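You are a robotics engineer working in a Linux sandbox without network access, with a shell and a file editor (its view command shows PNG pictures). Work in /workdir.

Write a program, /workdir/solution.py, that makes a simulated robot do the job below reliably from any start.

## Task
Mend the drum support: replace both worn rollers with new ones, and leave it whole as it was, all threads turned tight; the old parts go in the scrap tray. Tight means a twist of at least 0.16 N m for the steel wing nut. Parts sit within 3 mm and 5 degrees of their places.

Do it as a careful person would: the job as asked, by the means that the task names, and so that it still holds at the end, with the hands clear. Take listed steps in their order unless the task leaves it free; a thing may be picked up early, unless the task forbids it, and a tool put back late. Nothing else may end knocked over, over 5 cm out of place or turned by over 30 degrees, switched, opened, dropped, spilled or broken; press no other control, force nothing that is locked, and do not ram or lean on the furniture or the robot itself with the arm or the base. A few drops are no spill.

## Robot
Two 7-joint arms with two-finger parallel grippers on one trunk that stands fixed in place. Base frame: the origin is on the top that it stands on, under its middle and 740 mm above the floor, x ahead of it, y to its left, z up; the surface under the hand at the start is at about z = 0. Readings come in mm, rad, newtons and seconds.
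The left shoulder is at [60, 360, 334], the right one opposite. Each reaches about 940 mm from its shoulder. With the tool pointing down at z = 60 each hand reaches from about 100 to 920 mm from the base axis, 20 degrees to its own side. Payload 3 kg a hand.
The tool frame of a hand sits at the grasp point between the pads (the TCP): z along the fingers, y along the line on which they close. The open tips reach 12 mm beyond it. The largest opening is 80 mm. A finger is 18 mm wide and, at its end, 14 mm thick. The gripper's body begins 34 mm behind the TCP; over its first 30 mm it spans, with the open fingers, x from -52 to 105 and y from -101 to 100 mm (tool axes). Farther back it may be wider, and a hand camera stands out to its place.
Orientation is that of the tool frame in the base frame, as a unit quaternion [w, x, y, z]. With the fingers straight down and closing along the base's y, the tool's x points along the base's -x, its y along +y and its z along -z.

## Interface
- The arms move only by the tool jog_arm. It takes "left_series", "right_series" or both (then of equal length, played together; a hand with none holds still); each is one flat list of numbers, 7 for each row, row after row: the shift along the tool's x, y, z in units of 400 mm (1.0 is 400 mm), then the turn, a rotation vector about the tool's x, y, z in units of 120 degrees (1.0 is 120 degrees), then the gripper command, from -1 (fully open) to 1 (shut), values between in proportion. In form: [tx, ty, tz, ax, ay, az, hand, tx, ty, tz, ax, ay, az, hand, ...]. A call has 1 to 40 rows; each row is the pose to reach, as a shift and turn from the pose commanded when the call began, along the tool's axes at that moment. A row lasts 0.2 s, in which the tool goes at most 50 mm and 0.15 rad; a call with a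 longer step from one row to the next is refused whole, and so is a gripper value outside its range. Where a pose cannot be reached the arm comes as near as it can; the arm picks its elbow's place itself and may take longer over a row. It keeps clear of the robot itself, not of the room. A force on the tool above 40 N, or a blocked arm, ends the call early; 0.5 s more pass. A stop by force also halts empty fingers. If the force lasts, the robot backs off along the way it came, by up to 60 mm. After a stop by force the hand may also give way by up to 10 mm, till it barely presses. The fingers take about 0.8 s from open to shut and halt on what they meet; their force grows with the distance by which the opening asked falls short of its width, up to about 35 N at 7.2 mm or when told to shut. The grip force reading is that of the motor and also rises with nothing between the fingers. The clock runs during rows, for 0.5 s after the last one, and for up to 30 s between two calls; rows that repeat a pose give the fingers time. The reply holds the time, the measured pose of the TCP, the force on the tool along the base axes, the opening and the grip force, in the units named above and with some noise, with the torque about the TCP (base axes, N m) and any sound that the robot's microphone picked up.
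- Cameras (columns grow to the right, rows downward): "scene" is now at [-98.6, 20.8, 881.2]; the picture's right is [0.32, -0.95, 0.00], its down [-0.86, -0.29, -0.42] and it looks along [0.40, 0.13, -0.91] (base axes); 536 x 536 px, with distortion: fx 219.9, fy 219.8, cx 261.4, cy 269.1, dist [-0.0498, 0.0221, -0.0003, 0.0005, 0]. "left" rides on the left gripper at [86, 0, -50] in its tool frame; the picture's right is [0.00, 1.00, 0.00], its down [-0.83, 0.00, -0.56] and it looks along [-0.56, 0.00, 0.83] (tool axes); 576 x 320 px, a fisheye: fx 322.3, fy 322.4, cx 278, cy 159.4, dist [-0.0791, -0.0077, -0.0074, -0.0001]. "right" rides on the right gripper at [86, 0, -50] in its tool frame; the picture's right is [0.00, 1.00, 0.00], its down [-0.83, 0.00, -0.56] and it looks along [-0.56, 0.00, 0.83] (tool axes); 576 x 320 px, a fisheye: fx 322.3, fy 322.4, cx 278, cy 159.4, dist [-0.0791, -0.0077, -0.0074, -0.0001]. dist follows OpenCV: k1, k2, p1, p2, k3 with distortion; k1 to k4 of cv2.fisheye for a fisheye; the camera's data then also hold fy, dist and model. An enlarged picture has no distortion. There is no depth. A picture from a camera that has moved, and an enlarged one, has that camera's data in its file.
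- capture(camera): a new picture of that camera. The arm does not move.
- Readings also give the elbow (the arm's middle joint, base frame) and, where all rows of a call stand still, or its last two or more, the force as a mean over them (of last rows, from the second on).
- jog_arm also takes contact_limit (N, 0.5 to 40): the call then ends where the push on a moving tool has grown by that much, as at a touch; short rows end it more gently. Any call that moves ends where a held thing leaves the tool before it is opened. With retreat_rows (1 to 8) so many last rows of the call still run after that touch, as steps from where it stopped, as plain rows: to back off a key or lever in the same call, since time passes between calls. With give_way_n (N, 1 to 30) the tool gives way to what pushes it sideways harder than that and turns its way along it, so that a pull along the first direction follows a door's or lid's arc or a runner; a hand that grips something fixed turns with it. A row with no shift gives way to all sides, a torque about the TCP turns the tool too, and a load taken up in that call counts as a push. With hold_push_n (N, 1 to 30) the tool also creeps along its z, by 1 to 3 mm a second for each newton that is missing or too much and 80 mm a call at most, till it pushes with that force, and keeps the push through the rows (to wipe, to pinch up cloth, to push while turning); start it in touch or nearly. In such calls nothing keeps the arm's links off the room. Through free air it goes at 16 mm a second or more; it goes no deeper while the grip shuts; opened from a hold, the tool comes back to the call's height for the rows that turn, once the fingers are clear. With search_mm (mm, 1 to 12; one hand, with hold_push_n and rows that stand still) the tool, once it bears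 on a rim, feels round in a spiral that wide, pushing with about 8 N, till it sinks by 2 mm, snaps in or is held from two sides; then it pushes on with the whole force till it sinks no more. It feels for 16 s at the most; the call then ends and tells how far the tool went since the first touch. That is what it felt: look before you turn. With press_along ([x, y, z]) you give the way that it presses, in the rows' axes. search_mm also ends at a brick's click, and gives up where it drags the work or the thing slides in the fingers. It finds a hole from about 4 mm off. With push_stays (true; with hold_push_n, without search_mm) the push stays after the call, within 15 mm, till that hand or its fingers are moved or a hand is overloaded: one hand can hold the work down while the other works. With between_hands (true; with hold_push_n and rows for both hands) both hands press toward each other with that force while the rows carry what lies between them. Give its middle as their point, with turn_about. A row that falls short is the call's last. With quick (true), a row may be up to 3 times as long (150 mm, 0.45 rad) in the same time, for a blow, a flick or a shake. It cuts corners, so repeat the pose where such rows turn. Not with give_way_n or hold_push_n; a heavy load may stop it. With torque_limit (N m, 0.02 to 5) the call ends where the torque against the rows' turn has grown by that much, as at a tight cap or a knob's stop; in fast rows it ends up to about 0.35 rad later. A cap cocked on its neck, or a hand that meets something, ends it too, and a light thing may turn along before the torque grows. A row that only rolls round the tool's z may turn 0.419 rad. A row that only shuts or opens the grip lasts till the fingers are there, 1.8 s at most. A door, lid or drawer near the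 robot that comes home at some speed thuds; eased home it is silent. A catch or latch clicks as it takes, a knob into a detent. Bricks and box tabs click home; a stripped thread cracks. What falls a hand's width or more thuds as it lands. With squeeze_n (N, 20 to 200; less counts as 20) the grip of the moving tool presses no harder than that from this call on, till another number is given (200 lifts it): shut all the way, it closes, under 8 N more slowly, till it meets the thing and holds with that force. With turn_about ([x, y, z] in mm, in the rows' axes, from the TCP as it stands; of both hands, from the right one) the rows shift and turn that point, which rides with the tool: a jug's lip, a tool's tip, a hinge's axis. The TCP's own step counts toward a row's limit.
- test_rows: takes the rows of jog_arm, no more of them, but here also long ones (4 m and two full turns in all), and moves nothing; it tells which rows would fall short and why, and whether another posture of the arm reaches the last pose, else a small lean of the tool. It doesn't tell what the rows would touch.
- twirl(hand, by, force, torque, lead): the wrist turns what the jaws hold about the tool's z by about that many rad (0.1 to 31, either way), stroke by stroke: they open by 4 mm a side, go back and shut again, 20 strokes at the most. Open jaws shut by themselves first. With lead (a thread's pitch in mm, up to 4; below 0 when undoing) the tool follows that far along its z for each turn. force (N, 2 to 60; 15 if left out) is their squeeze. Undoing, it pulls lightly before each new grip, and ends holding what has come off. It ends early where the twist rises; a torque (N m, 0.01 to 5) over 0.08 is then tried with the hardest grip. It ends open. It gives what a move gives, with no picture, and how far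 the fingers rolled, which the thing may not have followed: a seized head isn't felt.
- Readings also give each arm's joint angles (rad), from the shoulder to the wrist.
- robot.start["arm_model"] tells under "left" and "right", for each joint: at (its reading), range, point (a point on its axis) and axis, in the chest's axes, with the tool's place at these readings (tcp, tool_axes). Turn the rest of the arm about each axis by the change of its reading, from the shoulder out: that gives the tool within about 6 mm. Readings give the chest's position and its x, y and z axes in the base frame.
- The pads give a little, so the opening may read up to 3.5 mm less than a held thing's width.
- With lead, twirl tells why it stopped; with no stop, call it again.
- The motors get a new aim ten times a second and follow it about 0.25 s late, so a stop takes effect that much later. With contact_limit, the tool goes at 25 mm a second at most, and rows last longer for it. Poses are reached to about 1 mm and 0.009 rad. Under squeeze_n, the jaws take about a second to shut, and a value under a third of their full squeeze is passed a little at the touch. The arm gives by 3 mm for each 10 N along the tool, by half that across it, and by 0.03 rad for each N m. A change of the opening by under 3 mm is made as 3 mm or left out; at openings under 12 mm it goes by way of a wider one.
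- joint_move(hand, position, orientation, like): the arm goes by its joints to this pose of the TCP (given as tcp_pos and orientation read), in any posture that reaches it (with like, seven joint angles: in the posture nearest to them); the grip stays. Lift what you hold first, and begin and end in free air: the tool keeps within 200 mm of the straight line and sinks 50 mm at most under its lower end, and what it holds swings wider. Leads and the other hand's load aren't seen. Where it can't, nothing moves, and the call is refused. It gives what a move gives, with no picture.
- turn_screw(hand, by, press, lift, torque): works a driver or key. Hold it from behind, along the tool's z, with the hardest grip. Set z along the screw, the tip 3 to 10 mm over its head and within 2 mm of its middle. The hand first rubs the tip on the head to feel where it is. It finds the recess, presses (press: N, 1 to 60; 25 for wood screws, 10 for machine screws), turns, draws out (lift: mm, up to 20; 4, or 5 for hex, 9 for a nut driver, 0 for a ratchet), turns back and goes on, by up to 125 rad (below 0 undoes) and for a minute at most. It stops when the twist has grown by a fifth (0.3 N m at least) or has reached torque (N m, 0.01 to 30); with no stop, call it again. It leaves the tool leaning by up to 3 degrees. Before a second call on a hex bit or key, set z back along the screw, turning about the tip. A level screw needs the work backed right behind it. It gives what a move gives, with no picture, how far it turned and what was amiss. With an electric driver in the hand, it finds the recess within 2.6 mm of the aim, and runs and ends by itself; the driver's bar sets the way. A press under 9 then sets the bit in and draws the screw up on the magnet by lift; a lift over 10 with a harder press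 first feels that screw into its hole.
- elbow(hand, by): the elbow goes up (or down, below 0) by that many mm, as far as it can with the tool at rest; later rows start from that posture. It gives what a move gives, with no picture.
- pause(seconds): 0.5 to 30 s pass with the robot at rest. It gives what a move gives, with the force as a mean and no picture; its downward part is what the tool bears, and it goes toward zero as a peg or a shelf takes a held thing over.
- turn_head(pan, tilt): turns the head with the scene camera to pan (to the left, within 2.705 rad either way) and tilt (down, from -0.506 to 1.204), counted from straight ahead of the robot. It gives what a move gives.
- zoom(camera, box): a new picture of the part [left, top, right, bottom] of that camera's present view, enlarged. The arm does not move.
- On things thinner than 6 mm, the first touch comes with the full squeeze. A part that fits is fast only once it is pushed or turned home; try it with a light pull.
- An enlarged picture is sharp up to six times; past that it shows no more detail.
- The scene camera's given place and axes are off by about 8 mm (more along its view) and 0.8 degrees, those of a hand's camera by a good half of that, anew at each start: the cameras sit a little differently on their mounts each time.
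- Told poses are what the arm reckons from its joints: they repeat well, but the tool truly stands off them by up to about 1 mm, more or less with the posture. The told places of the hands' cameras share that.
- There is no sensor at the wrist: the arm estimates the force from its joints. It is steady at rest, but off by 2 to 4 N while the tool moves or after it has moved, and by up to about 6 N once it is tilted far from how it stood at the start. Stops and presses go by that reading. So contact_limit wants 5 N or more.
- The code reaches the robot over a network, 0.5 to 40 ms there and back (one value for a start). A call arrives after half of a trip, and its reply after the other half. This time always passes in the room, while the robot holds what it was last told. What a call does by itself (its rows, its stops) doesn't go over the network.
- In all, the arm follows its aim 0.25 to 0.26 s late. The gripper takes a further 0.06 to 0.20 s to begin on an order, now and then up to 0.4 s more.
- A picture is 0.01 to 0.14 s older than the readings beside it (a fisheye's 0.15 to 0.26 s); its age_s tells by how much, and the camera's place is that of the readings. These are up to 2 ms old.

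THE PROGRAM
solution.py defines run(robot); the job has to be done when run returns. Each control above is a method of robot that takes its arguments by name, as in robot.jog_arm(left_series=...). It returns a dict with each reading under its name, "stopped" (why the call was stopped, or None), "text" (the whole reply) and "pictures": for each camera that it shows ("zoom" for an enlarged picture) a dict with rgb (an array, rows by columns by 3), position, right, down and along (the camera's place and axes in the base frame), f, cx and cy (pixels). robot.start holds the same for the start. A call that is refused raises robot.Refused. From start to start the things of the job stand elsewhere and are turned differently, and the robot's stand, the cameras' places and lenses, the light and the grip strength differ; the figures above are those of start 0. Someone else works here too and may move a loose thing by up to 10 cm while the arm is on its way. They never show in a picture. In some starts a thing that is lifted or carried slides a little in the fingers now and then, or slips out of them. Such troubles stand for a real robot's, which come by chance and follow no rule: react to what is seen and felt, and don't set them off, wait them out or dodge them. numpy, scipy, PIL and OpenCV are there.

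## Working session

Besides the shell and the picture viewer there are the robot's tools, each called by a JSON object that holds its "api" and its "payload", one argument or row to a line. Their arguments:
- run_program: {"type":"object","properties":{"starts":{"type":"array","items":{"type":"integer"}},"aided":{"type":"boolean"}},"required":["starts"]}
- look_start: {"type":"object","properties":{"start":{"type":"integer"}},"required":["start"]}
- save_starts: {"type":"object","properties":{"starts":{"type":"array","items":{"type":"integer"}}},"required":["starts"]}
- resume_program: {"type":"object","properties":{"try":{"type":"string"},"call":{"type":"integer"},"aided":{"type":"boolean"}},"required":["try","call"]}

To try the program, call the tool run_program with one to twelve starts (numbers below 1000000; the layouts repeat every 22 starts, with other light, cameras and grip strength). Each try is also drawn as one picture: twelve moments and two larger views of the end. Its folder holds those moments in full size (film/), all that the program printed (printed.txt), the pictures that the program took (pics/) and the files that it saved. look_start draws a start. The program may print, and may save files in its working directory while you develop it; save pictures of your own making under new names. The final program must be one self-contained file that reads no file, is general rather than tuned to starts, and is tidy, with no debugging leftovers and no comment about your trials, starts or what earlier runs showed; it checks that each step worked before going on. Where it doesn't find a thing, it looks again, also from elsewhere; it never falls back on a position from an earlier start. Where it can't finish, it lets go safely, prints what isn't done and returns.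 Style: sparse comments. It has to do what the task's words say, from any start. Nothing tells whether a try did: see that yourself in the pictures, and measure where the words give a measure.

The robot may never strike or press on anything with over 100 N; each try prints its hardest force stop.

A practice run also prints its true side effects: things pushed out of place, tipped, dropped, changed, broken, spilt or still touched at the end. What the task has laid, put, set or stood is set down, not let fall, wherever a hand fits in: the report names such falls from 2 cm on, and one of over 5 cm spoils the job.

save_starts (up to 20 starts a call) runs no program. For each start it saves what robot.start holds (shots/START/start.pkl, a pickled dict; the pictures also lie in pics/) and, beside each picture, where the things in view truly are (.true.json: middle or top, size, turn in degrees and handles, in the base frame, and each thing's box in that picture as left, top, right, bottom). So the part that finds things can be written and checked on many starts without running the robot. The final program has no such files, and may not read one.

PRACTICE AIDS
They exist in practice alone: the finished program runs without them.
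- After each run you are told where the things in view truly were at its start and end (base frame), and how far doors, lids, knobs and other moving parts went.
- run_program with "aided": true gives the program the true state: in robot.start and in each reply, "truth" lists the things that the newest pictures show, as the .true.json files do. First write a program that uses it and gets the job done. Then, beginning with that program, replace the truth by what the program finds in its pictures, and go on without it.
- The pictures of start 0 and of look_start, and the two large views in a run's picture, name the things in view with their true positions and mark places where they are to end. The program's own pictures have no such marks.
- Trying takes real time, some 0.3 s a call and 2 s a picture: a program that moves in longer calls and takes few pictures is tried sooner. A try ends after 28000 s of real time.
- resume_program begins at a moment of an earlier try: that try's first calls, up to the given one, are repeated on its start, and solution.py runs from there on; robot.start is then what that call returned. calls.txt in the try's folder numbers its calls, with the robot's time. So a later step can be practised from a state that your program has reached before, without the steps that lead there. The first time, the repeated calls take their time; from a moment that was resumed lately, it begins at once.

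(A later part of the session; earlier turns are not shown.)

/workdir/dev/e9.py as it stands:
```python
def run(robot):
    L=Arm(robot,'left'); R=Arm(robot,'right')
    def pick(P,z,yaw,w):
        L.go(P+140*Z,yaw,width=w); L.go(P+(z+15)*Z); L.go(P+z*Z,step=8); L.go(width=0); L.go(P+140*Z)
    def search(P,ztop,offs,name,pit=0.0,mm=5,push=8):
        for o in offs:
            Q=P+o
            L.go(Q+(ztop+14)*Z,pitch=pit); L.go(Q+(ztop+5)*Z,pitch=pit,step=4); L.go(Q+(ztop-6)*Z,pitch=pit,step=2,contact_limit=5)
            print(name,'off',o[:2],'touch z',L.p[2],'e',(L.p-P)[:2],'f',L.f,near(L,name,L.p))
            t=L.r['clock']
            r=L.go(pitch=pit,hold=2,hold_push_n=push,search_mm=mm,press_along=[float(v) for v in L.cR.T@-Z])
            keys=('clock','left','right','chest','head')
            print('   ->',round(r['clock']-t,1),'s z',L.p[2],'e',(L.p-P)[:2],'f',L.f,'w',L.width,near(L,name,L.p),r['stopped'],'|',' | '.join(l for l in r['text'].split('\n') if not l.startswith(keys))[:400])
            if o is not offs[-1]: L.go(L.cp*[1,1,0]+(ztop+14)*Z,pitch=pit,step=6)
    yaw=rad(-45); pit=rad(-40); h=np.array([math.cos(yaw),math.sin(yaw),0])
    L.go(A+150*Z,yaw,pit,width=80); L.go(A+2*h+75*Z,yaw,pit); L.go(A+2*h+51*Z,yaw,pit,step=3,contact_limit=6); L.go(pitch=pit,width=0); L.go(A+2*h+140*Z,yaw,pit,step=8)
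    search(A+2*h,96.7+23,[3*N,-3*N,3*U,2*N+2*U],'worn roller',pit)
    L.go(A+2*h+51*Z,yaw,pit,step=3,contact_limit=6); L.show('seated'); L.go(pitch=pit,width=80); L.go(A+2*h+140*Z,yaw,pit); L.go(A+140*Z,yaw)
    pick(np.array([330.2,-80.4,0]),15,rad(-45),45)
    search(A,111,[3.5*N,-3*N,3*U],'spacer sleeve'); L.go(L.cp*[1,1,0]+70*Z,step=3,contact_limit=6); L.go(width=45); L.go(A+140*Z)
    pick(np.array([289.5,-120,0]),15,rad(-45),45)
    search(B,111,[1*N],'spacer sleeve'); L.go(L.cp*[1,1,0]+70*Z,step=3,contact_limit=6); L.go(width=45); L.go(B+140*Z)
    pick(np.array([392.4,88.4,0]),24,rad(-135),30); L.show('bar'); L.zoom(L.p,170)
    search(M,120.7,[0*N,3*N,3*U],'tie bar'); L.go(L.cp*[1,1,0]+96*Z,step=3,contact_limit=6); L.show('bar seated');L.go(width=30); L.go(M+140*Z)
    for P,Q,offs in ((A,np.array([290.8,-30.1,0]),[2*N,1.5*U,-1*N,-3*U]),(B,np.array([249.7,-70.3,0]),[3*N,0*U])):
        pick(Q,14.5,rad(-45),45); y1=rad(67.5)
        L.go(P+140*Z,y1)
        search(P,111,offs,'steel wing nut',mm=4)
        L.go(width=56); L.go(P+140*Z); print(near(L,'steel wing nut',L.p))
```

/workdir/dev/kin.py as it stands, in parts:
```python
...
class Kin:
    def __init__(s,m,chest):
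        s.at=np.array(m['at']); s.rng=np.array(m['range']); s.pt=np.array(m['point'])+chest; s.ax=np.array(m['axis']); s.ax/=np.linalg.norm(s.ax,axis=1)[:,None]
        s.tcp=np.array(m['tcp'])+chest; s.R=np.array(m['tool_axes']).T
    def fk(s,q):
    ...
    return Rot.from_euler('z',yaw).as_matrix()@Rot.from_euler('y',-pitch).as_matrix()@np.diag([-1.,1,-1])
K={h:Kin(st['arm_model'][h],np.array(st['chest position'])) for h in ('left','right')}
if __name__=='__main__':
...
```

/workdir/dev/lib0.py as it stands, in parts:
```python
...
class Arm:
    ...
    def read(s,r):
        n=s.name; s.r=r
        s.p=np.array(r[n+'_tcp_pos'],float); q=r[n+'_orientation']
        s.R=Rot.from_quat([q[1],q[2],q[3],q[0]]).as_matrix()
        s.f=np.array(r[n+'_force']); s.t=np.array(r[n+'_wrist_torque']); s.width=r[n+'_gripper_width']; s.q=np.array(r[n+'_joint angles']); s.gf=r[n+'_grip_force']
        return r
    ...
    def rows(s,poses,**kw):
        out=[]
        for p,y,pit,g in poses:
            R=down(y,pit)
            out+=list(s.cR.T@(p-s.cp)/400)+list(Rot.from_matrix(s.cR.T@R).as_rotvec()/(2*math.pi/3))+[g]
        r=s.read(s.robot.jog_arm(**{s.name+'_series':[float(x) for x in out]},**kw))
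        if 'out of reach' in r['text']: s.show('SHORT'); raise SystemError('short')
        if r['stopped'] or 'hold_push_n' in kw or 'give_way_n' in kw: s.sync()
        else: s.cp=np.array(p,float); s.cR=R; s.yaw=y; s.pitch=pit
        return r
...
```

View /workdir/pics/m1.png

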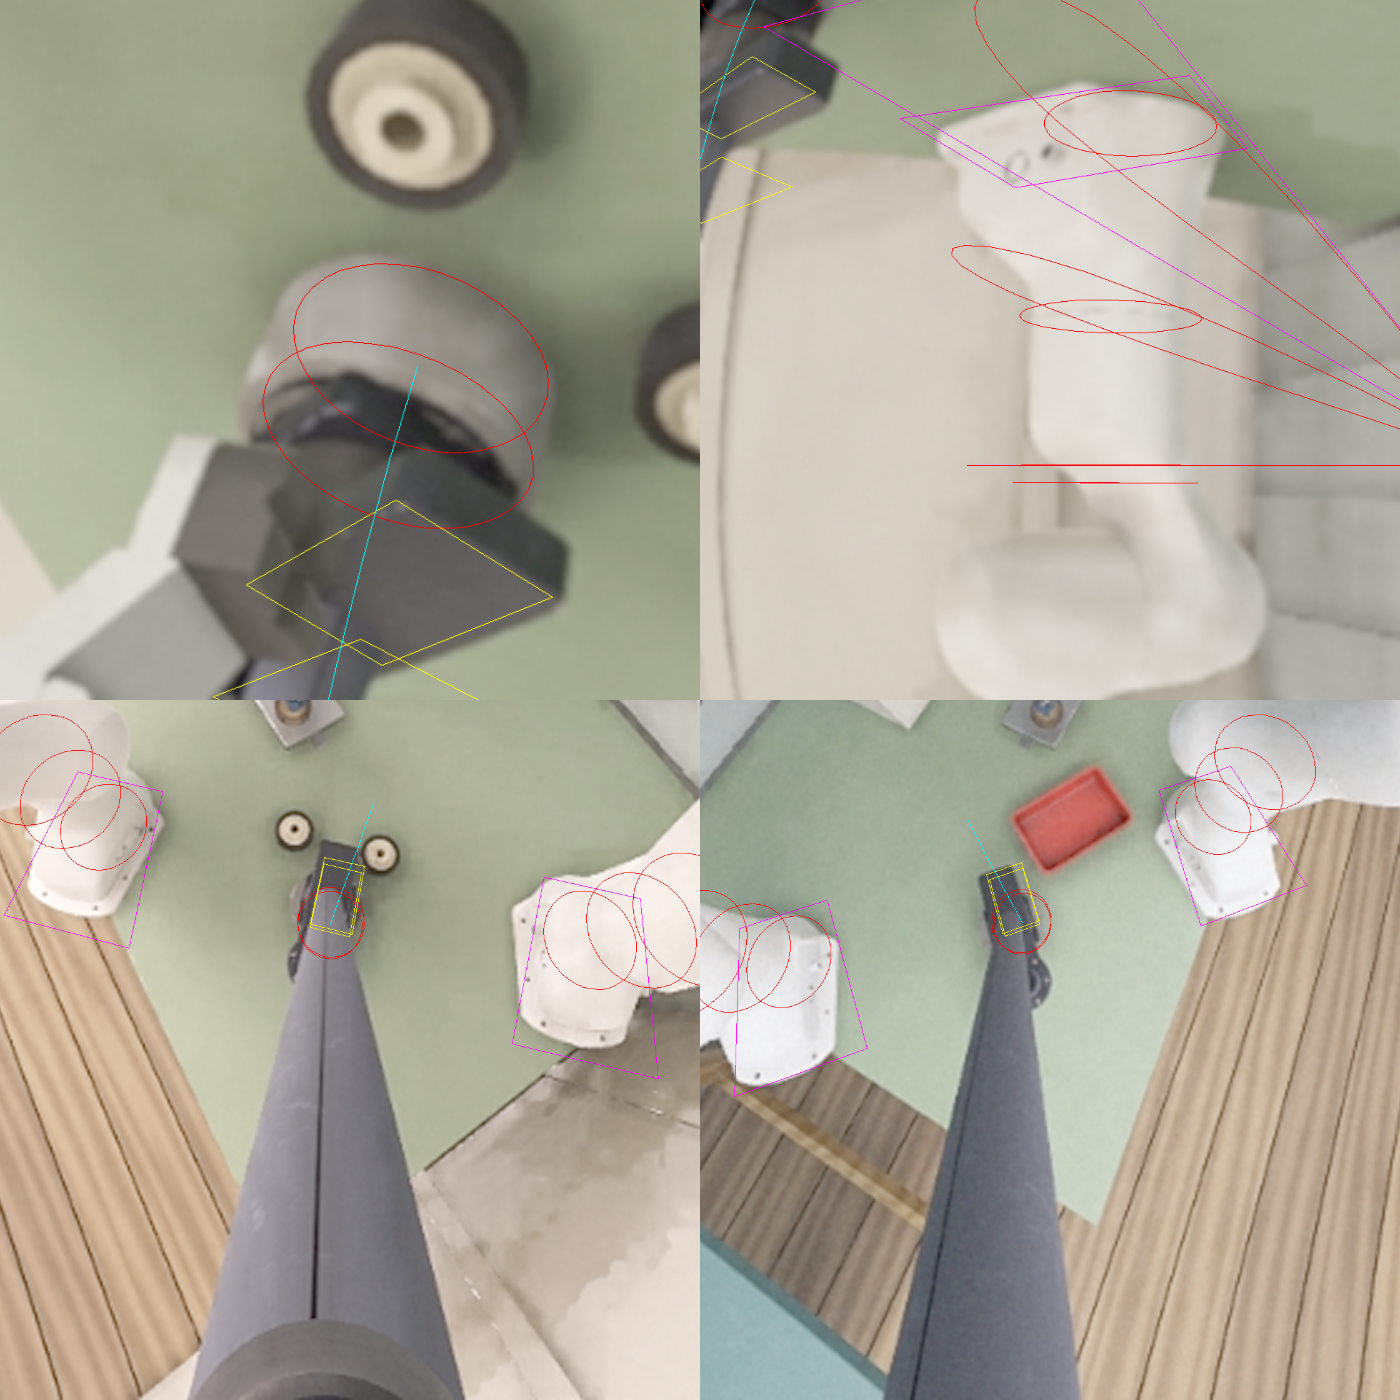

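```bash
mkdir -p /workdir/src; cd /workdir; cat > src/a_core.py <<'EOF'
"""Mend the drum support: swap its two worn rollers for new ones and put it together again.

Lengths are in mm and angles in rad, in the base frame. A hand's pose is (x, y, z, yaw, lean):
the hand camera looks along yaw, and with lean the hand's body tips that way.
"""
import math
from collections import namedtuple

import cv2
import numpy as np
from scipy.optimize import least_squares
from scipy.spatial.transform import Rotation

PI = math.pi
UP = np.array([0.0, 0.0, 1.0])
HALF_SPAN = 90.0
STUD_TOP = 96.7
THREAD_PITCH = 1.5
CRUISE = 135.0
FLAT = PI / 8  # between a nut's wings and the flats of its hub

# grip: height of the TCP over the part's foot; seat: height of that foot on the support.
Kind = namedtuple("Kind", "name reach height grip width opening lean seat")
NUT = Kind("wing nut", 22.0, 22.0, 14.5, 19.7, 48.0, 0.0, 81.0)
BAR = Kind("tie bar", 113.0, 20.0, 19.0, 5.8, 30.0, 0.0, 76.0)
SLEEVE = Kind("sleeve", 10.5, 18.0, 15.0, 20.3, 42.0, 0.0, 58.0)
WORN = Kind("worn roller", 29.0, 30.0, 23.0, 57.4, 74.0, math.radians(38), 28.0)
NEW = WORN._replace(name="new roller")


class Trouble(Exception):
    """The job cannot go on."""


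class Setback(Trouble):
    """A step failed in a way that another attempt may mend."""


def wrap(angle, period=2 * PI):
    return (angle + period / 2) % period - period / 2


def heading(yaw):
    yaw = np.asarray(yaw, float)
    return np.stack([np.cos(yaw), np.sin(yaw), np.zeros_like(yaw)], -1)


def spin(yaw):
    return np.stack([heading(yaw), heading(np.asarray(yaw) + PI / 2), np.broadcast_to(UP, heading(yaw).shape)], -1)


def tool_axes(pose):
    pose = np.asarray(pose, float)
    ahead, side = heading(pose[..., 3]), heading(pose[..., 3] + PI / 2)
    c, s = np.cos(pose[..., 4:5]), np.sin(pose[..., 4:5])
    return np.stack([s * UP - c * ahead, side, -s * ahead - c * UP], -1)


def at_height(pose, z):
    pose = np.array(pose, float)
    pose[..., 2] = z
    return pose


def flat_distance(a, b):
    return np.linalg.norm(np.asarray(a)[..., :2] - np.asarray(b)[..., :2], axis=-1)


def stride(a, b, step, turn):
    return max(np.linalg.norm(b[:3] - a[:3]) / step, np.linalg.norm(b[3:] - a[3:]) / turn)


def between(a, b, step, turn):
    count = max(1, math.ceil(stride(a, b, step, turn) - 1e-6))
    return a + (b - a) * np.linspace(0, 1, count + 1)[1:, None]


def grid(*axes):
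    return np.stack(np.meshgrid(*axes, indexing="ij"), -1).reshape(-1, len(axes))


# ---------------------------------------------------------------- solids

def prism(centre, z0, z1, half=(0.0, 0.0), yaw=0.0, radius=0.0):
    """Distance function of an upright box, grown sideways by radius."""
    axes = spin(yaw)[:2, :2]
    centre = np.array(centre[:2], float)

    def distance(points):
        d = np.abs((points[..., :2] - centre) @ axes) - half
        side = np.linalg.norm(np.maximum(d, 0), axis=-1) + np.minimum(d.max(-1), 0) - radius
        over = np.maximum(points[..., 2] - z1, z0 - points[..., 2])
        return np.hypot(np.maximum(side, 0), np.maximum(over, 0)) + np.minimum(np.maximum(side, over), 0)
    return distance


def rod(a, b, radius):
    a, b = np.array(a, float), np.array(b, float)

    def distance(points):
        t = np.clip((points - a) @ (b - a) / max((b - a) @ (b - a), 1e-9), 0, 1)
        return np.linalg.norm(points - a - t[..., None] * (b - a), axis=-1) - radius
    return distance


def shell(x, y, z, step):
    """Points on the surface of a box."""
    axes = [np.linspace(lo, hi, math.ceil((hi - lo) / step) + 1) for lo, hi in (x, y, z)]
    points = grid(*axes)
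    return points[((points == points.min(0)) | (points == points.max(0))).any(1)]


def hand_points(opening, step):
    h = opening / 2
    finger = np.vstack([shell((-9, 9), (h, h + 14), (-8, 12), step * 0.7),
                        shell((-10, 10), (h + 9, h + 20), (-18, -18), step),
                        shell((-10, 10), (h + 13, h + 27), (-34, -28), step)])
    return np.vstack([finger, finger * (1, -1, 1),
                      shell((-19, 19), (-101, 101), (-50, -34), step),
                      shell((-24, 24), (-102, 102), (-120, -70), step * 2.5),
                      shell((-52, -26), (-17, 17), (-90, -44), step),
                      shell((74, 110), (-14, 14), (-88, -46), step * 1.5),
                      shell((30, 74), (-14, 14), (-90, -74), step * 2)])


class Part:
    def __init__(self, kind, place, yaw=0.0, post=None):
        self.kind, self.place, self.yaw, self.post = kind, np.array(place, float), yaw, post

    def solid(self):
        z0, z1 = self.place[2], self.place[2] + self.kind.height
        if self.kind is BAR:
            return prism(self.place, z0, z1, (112, 14), self.yaw)
        return prism(self.place, z0, z1, radius=self.kind.reach)

    def points(self):
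        """Its outline at foot and top, about its foot, in its own axes."""
        if self.kind is BAR:
            return shell((-112, 112), (-14, 14), (0, 20), 28)
        rim = heading(np.arange(20) * PI / 10) * self.kind.reach
        return np.vstack([rim + UP * 0.01, rim + UP * self.kind.height])


class Support:
    def __init__(self, centre, yaw):
        """The idler pulley lies to the left of yaw."""
        self.centre, self.yaw = np.array([centre[0], centre[1], 0.0]), yaw

    def post(self, index):
        """Posts are 0 and 1; 0.5 is the middle between them."""
        return self.centre + heading(self.yaw) * HALF_SPAN * (2 * index - 1)

    def solids(self):
        side = heading(self.yaw + PI / 2)
        return [prism(self.centre + 17 * side, 0, 21, (131, 56), self.yaw),
                prism(self.centre + 17 * side, 0, 9, (152, 12), self.yaw),
                prism(self.centre + 45 * side, 0, 59, radius=22),
                prism(self.post(0), 0, STUD_TOP, radius=5), prism(self.post(1), 0, STUD_TOP, radius=5)]


class Tray:
    FLOOR, RIM = 4.0, 35.0

    def __init__(self, centre, yaw):
        self.centre, self.yaw = np.array([centre[0], centre[1], 0.0]), yaw

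    def solid(self):
        outer = prism(self.centre, 0, self.RIM, (85, 55), self.yaw)
        inner = prism(self.centre, -99, 999, (72, 42), self.yaw, 6)
        return lambda points: np.maximum(outer(points), -inner(points))

    def holds(self, place):
        return bool((np.abs((place - self.centre) @ spin(self.yaw))[:2] < (60, 30)).all())


class Leaflet:
    WIDTH, DEPTH, HEIGHT, SLOPE = 420.0, 193.0, 265.0, math.radians(27)

    def __init__(self, foot, yaw):
        """foot is the middle of the sheet's lower edge; the sheet leans back to the left of yaw."""
        self.foot, self.yaw = np.array([foot[0], foot[1], 0.0]), yaw

    def solid(self):
        back = heading(self.yaw + PI / 2)
        box = prism(self.foot + back * self.DEPTH / 2, 0, self.HEIGHT, (self.WIDTH / 2, self.DEPTH / 2), self.yaw, 10)
        front = UP * math.sin(self.SLOPE) - back * math.cos(self.SLOPE)
        return lambda points: np.maximum(box(points), (points - self.foot) @ front - 10)


def trunk_solids():
    solids = [prism((0, 0), 0, 55, radius=50), prism((20, 0), 45, 98, (52, 30)),
              prism((-70, 0), 0, 200, (65, 40)), rod((-15, 0, 90), (-100, 0, 850), 34)]
    for y in (-360, 360):
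        solids += [prism((30, y), 0, 30, (105, 100)), prism((60, y), 0, 400, radius=75)]
    return solids


def clearance(solids, points, radii=0.0):
    """The least gap between the solids and each set of points."""
    gap = np.full(points.shape[:-2], 500.0)
    for solid in solids:
        gap = np.minimum(gap, (solid(points) - radii).min(-1))
    return gap


# ---------------------------------------------------------------- arms

class Chain:
    """Kinematics of one arm, for many poses at once."""

    def __init__(self, model, chest):
        self.rest, self.limits = np.array(model["at"]), np.array(model["range"])
        self.pivots = np.array(model["point"]) + chest
        self.axes = np.array(model["axis"]) / np.linalg.norm(model["axis"], axis=1)[:, None]
        self.tcp, self.tool = np.array(model["tcp"]) + chest, np.array(model["tool_axes"]).T
        self.shoulder = self.pivots[0]
        self.senses = np.sign(self.axes[[0, 6], 2])

    def forward(self, joints):
        turn, shift = np.tile(np.eye(3), (len(joints), 1, 1)), np.zeros((len(joints), 3))
        pivots, axes = [], []
        for i, (pivot, axis) in enumerate(zip(self.pivots, self.axes)):
            pivots.append(turn @ pivot + shift)
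            axes.append(turn @ axis)
            k = np.cross(np.eye(3), axis)
            angle = (joints[:, i] - self.rest[i])[:, None, None]
            turn = turn @ (np.eye(3) + np.sin(angle) * k + (1 - np.cos(angle)) * (k @ k))
            shift = pivots[-1] - turn @ pivot
        return turn @ self.tcp + shift, turn @ self.tool, np.stack(pivots, 1), np.stack(axes, 1)

    def azimuth(self, points):
        return np.arctan2(points[..., 1] - self.shoulder[1], points[..., 0] - self.shoulder[0])

    def yaw_of(self, joints):
        return joints[[0, 6]] @ self.senses

    def solve(self, poses):
        """For each pose with the elbow upright: the room left in the tightest joint, and the pivots."""
        goal, axes = poses[:, :3], tool_axes(poses)
        azimuth = self.azimuth(goal - 200 * axes[..., 2])
        joints = np.tile([0.0, 0.3, 0.0, 2.2, 0.0, 0.6, 0.0], (len(poses), 1))
        joints[:, 0], joints[:, 6] = azimuth * self.senses[0], (poses[:, 3] - azimuth) * self.senses[1]
        free = [0, 1, 3, 4, 5, 6]
        for _ in range(14):
            tcp, tool, pivots, hinges = self.forward(joints)
            twist = np.cross(tool.swapaxes(1, 2), axes.swapaxes(1, 2)).sum(1) / 2
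            error = np.hstack([(goal - tcp) / 300, twist])
            jacobian = np.concatenate([np.cross(hinges, tcp[:, None] - pivots) / 300, hinges], 2)[:, free]
            step = np.linalg.solve(jacobian @ jacobian.swapaxes(1, 2) + 1e-3 * np.eye(6), jacobian @ error[..., None])
            joints[:, free] += step[..., 0] / np.maximum(1, np.abs(step).max(1) / 0.5)
        room = np.minimum(joints - self.limits[:, 0], self.limits[:, 1] - joints)
        room[:, 3] = np.minimum(2 * room[:, 3], joints[:, 3] - 0.85)
        return np.where(np.abs(error).max(1) < 0.005, room.min(1), -1.0), pivots


class Arm:
    def __init__(self, robot, name):
        self.robot, self.name = robot, name
        self.chain = Chain(robot.start["arm_model"][name], np.array(robot.start["chest position"]))
        self.load, self.parked = None, False
        self.read(robot.start)
        self.resync()
        self.opening = self.width

    def read(self, reply):
        w, x, y, z = reply[self.name + "_orientation"]
        self.tcp = np.array(reply[self.name + "_tcp_pos"], float)
        self.axes = Rotation.from_quat([x, y, z, w]).as_matrix()
        self.joints = np.array(reply[self.name + "_joint angles"], float)
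        self.width = reply[self.name + "_gripper_width"]
        self.stopped = reply.get("stopped")

    def resync(self):
        """Take the measured pose for the commanded one, as the robot does after a stop."""
        near = self.chain.yaw_of(self.joints)
        yaw = near + wrap(math.atan2(self.axes[1, 1], self.axes[0, 1]) - PI / 2 - near)
        self.pose = np.array([*self.tcp, yaw, math.asin(self.axes[2, 0])])
        self.aim, self.aim_axes = self.tcp.copy(), self.axes.copy()

    def trim(self):
        """In free air, draw the reckoned command toward the readings."""
        error = self.tcp - self.aim
        self.aim += error * (1.0 if np.linalg.norm(error) > 1.8 else 0.3)
        twist = Rotation.from_matrix(self.axes @ self.aim_axes.T).as_rotvec()
        gain = 1.0 if np.linalg.norm(twist) > 0.025 else 0.25
        self.aim_axes = Rotation.from_rotvec(twist * gain).as_matrix() @ self.aim_axes

    def series(self, poses, openings):
        shifts = (poses[:, :3] - self.aim) @ self.aim_axes / 400
        turns = Rotation.from_matrix(self.aim_axes.T @ tool_axes(poses)).as_rotvec() / (2 * PI / 3)
        grips = np.clip(1 - np.broadcast_to(openings, len(poses)) / 40, -1, 1)
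        return {self.name + "_series": np.column_stack([shifts, turns, grips]).ravel().tolist()}

    def play(self, poses, openings, **options):
        """One jog through the poses. True if it ran to its end."""
        poses = np.array(poses, float)
        self.opening = float(np.ravel(openings)[-1])
        reply = self.robot.jog_arm(**self.series(poses, openings), **options)
        self.read(reply)
        if "out of reach" in reply["text"]:
            self.resync()
            raise Setback(f"the {self.name} arm fell short of a pose")
        if self.stopped and "on the row's line" in self.stopped:
            way = poses[-1, :3] - self.aim
            self.aim = self.aim + way * ((self.tcp - self.aim) @ way) / max(way @ way, 1e-9)
            self.pose = np.array([*self.aim, *poses[-1, 3:]])
            self.aim_axes = tool_axes(self.pose)
        elif self.stopped or "hold_push_n" in options:
            self.resync()
        else:
            self.pose, self.aim, self.aim_axes = poses[-1], poses[-1, :3].copy(), tool_axes(poses[-1])
        return not self.stopped

    def move(self, *goals, opening=None, step=35.0, turn=0.12, rest=0, **options):
        """Go through the goals on straight lines. True if nothing stopped the hand."""
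        stops = [self.pose, *(np.array(goal, float) for goal in goals)]
        rows = np.vstack([between(a, b, step, turn) for a, b in zip(stops, stops[1:])] + [stops[-1]] * rest)
        while len(rows):
            wide = np.linalg.norm(rows[:40, 3:] - self.pose[3:], axis=1) > 3.0
            count = wide.argmax() if wide.any() else len(wide)
            if not self.play(rows[:count], self.opening if opening is None else opening, **options):
                return False
            rows = rows[count:]
        return True

    def grip(self, opening):
        self.move(self.pose, opening=opening)

    def feel_down(self, z, step=2.0, limit=5.0):
        """Lower the hand to z. True if it touched something on the way."""
        return not self.move(at_height(self.pose, z), step=step, contact_limit=limit)

    def in_reach(self, goals):
        stops = [self.pose, *goals]
        rows = np.vstack([between(a, b, 150, 1.0) for a, b in zip(stops, stops[1:])])[:40]
        try:
            text = self.robot.test_rows(**self.series(rows, self.opening))["text"]
        except self.robot.Refused:
            return True
        return "fall short" not in text

    def raise_elbow(self):
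        if abs(self.joints[2]) > 0.3:
            try:
                self.read(self.robot.elbow(hand=self.name, by=200))
            except self.robot.Refused:
                return
            self.trim()

    def solids(self):
        tcp, tool, pivots, _ = (value[0] for value in self.chain.forward(self.joints[None]))
        return [rod(pivots[0], pivots[0], 135), rod(pivots[0], pivots[3], 80), rod(pivots[3], pivots[4], 70),
                rod(tcp - 200 * tool[:, 2], tcp - 70 * tool[:, 2], 110)]
EOF
```

```text
(no output)
```

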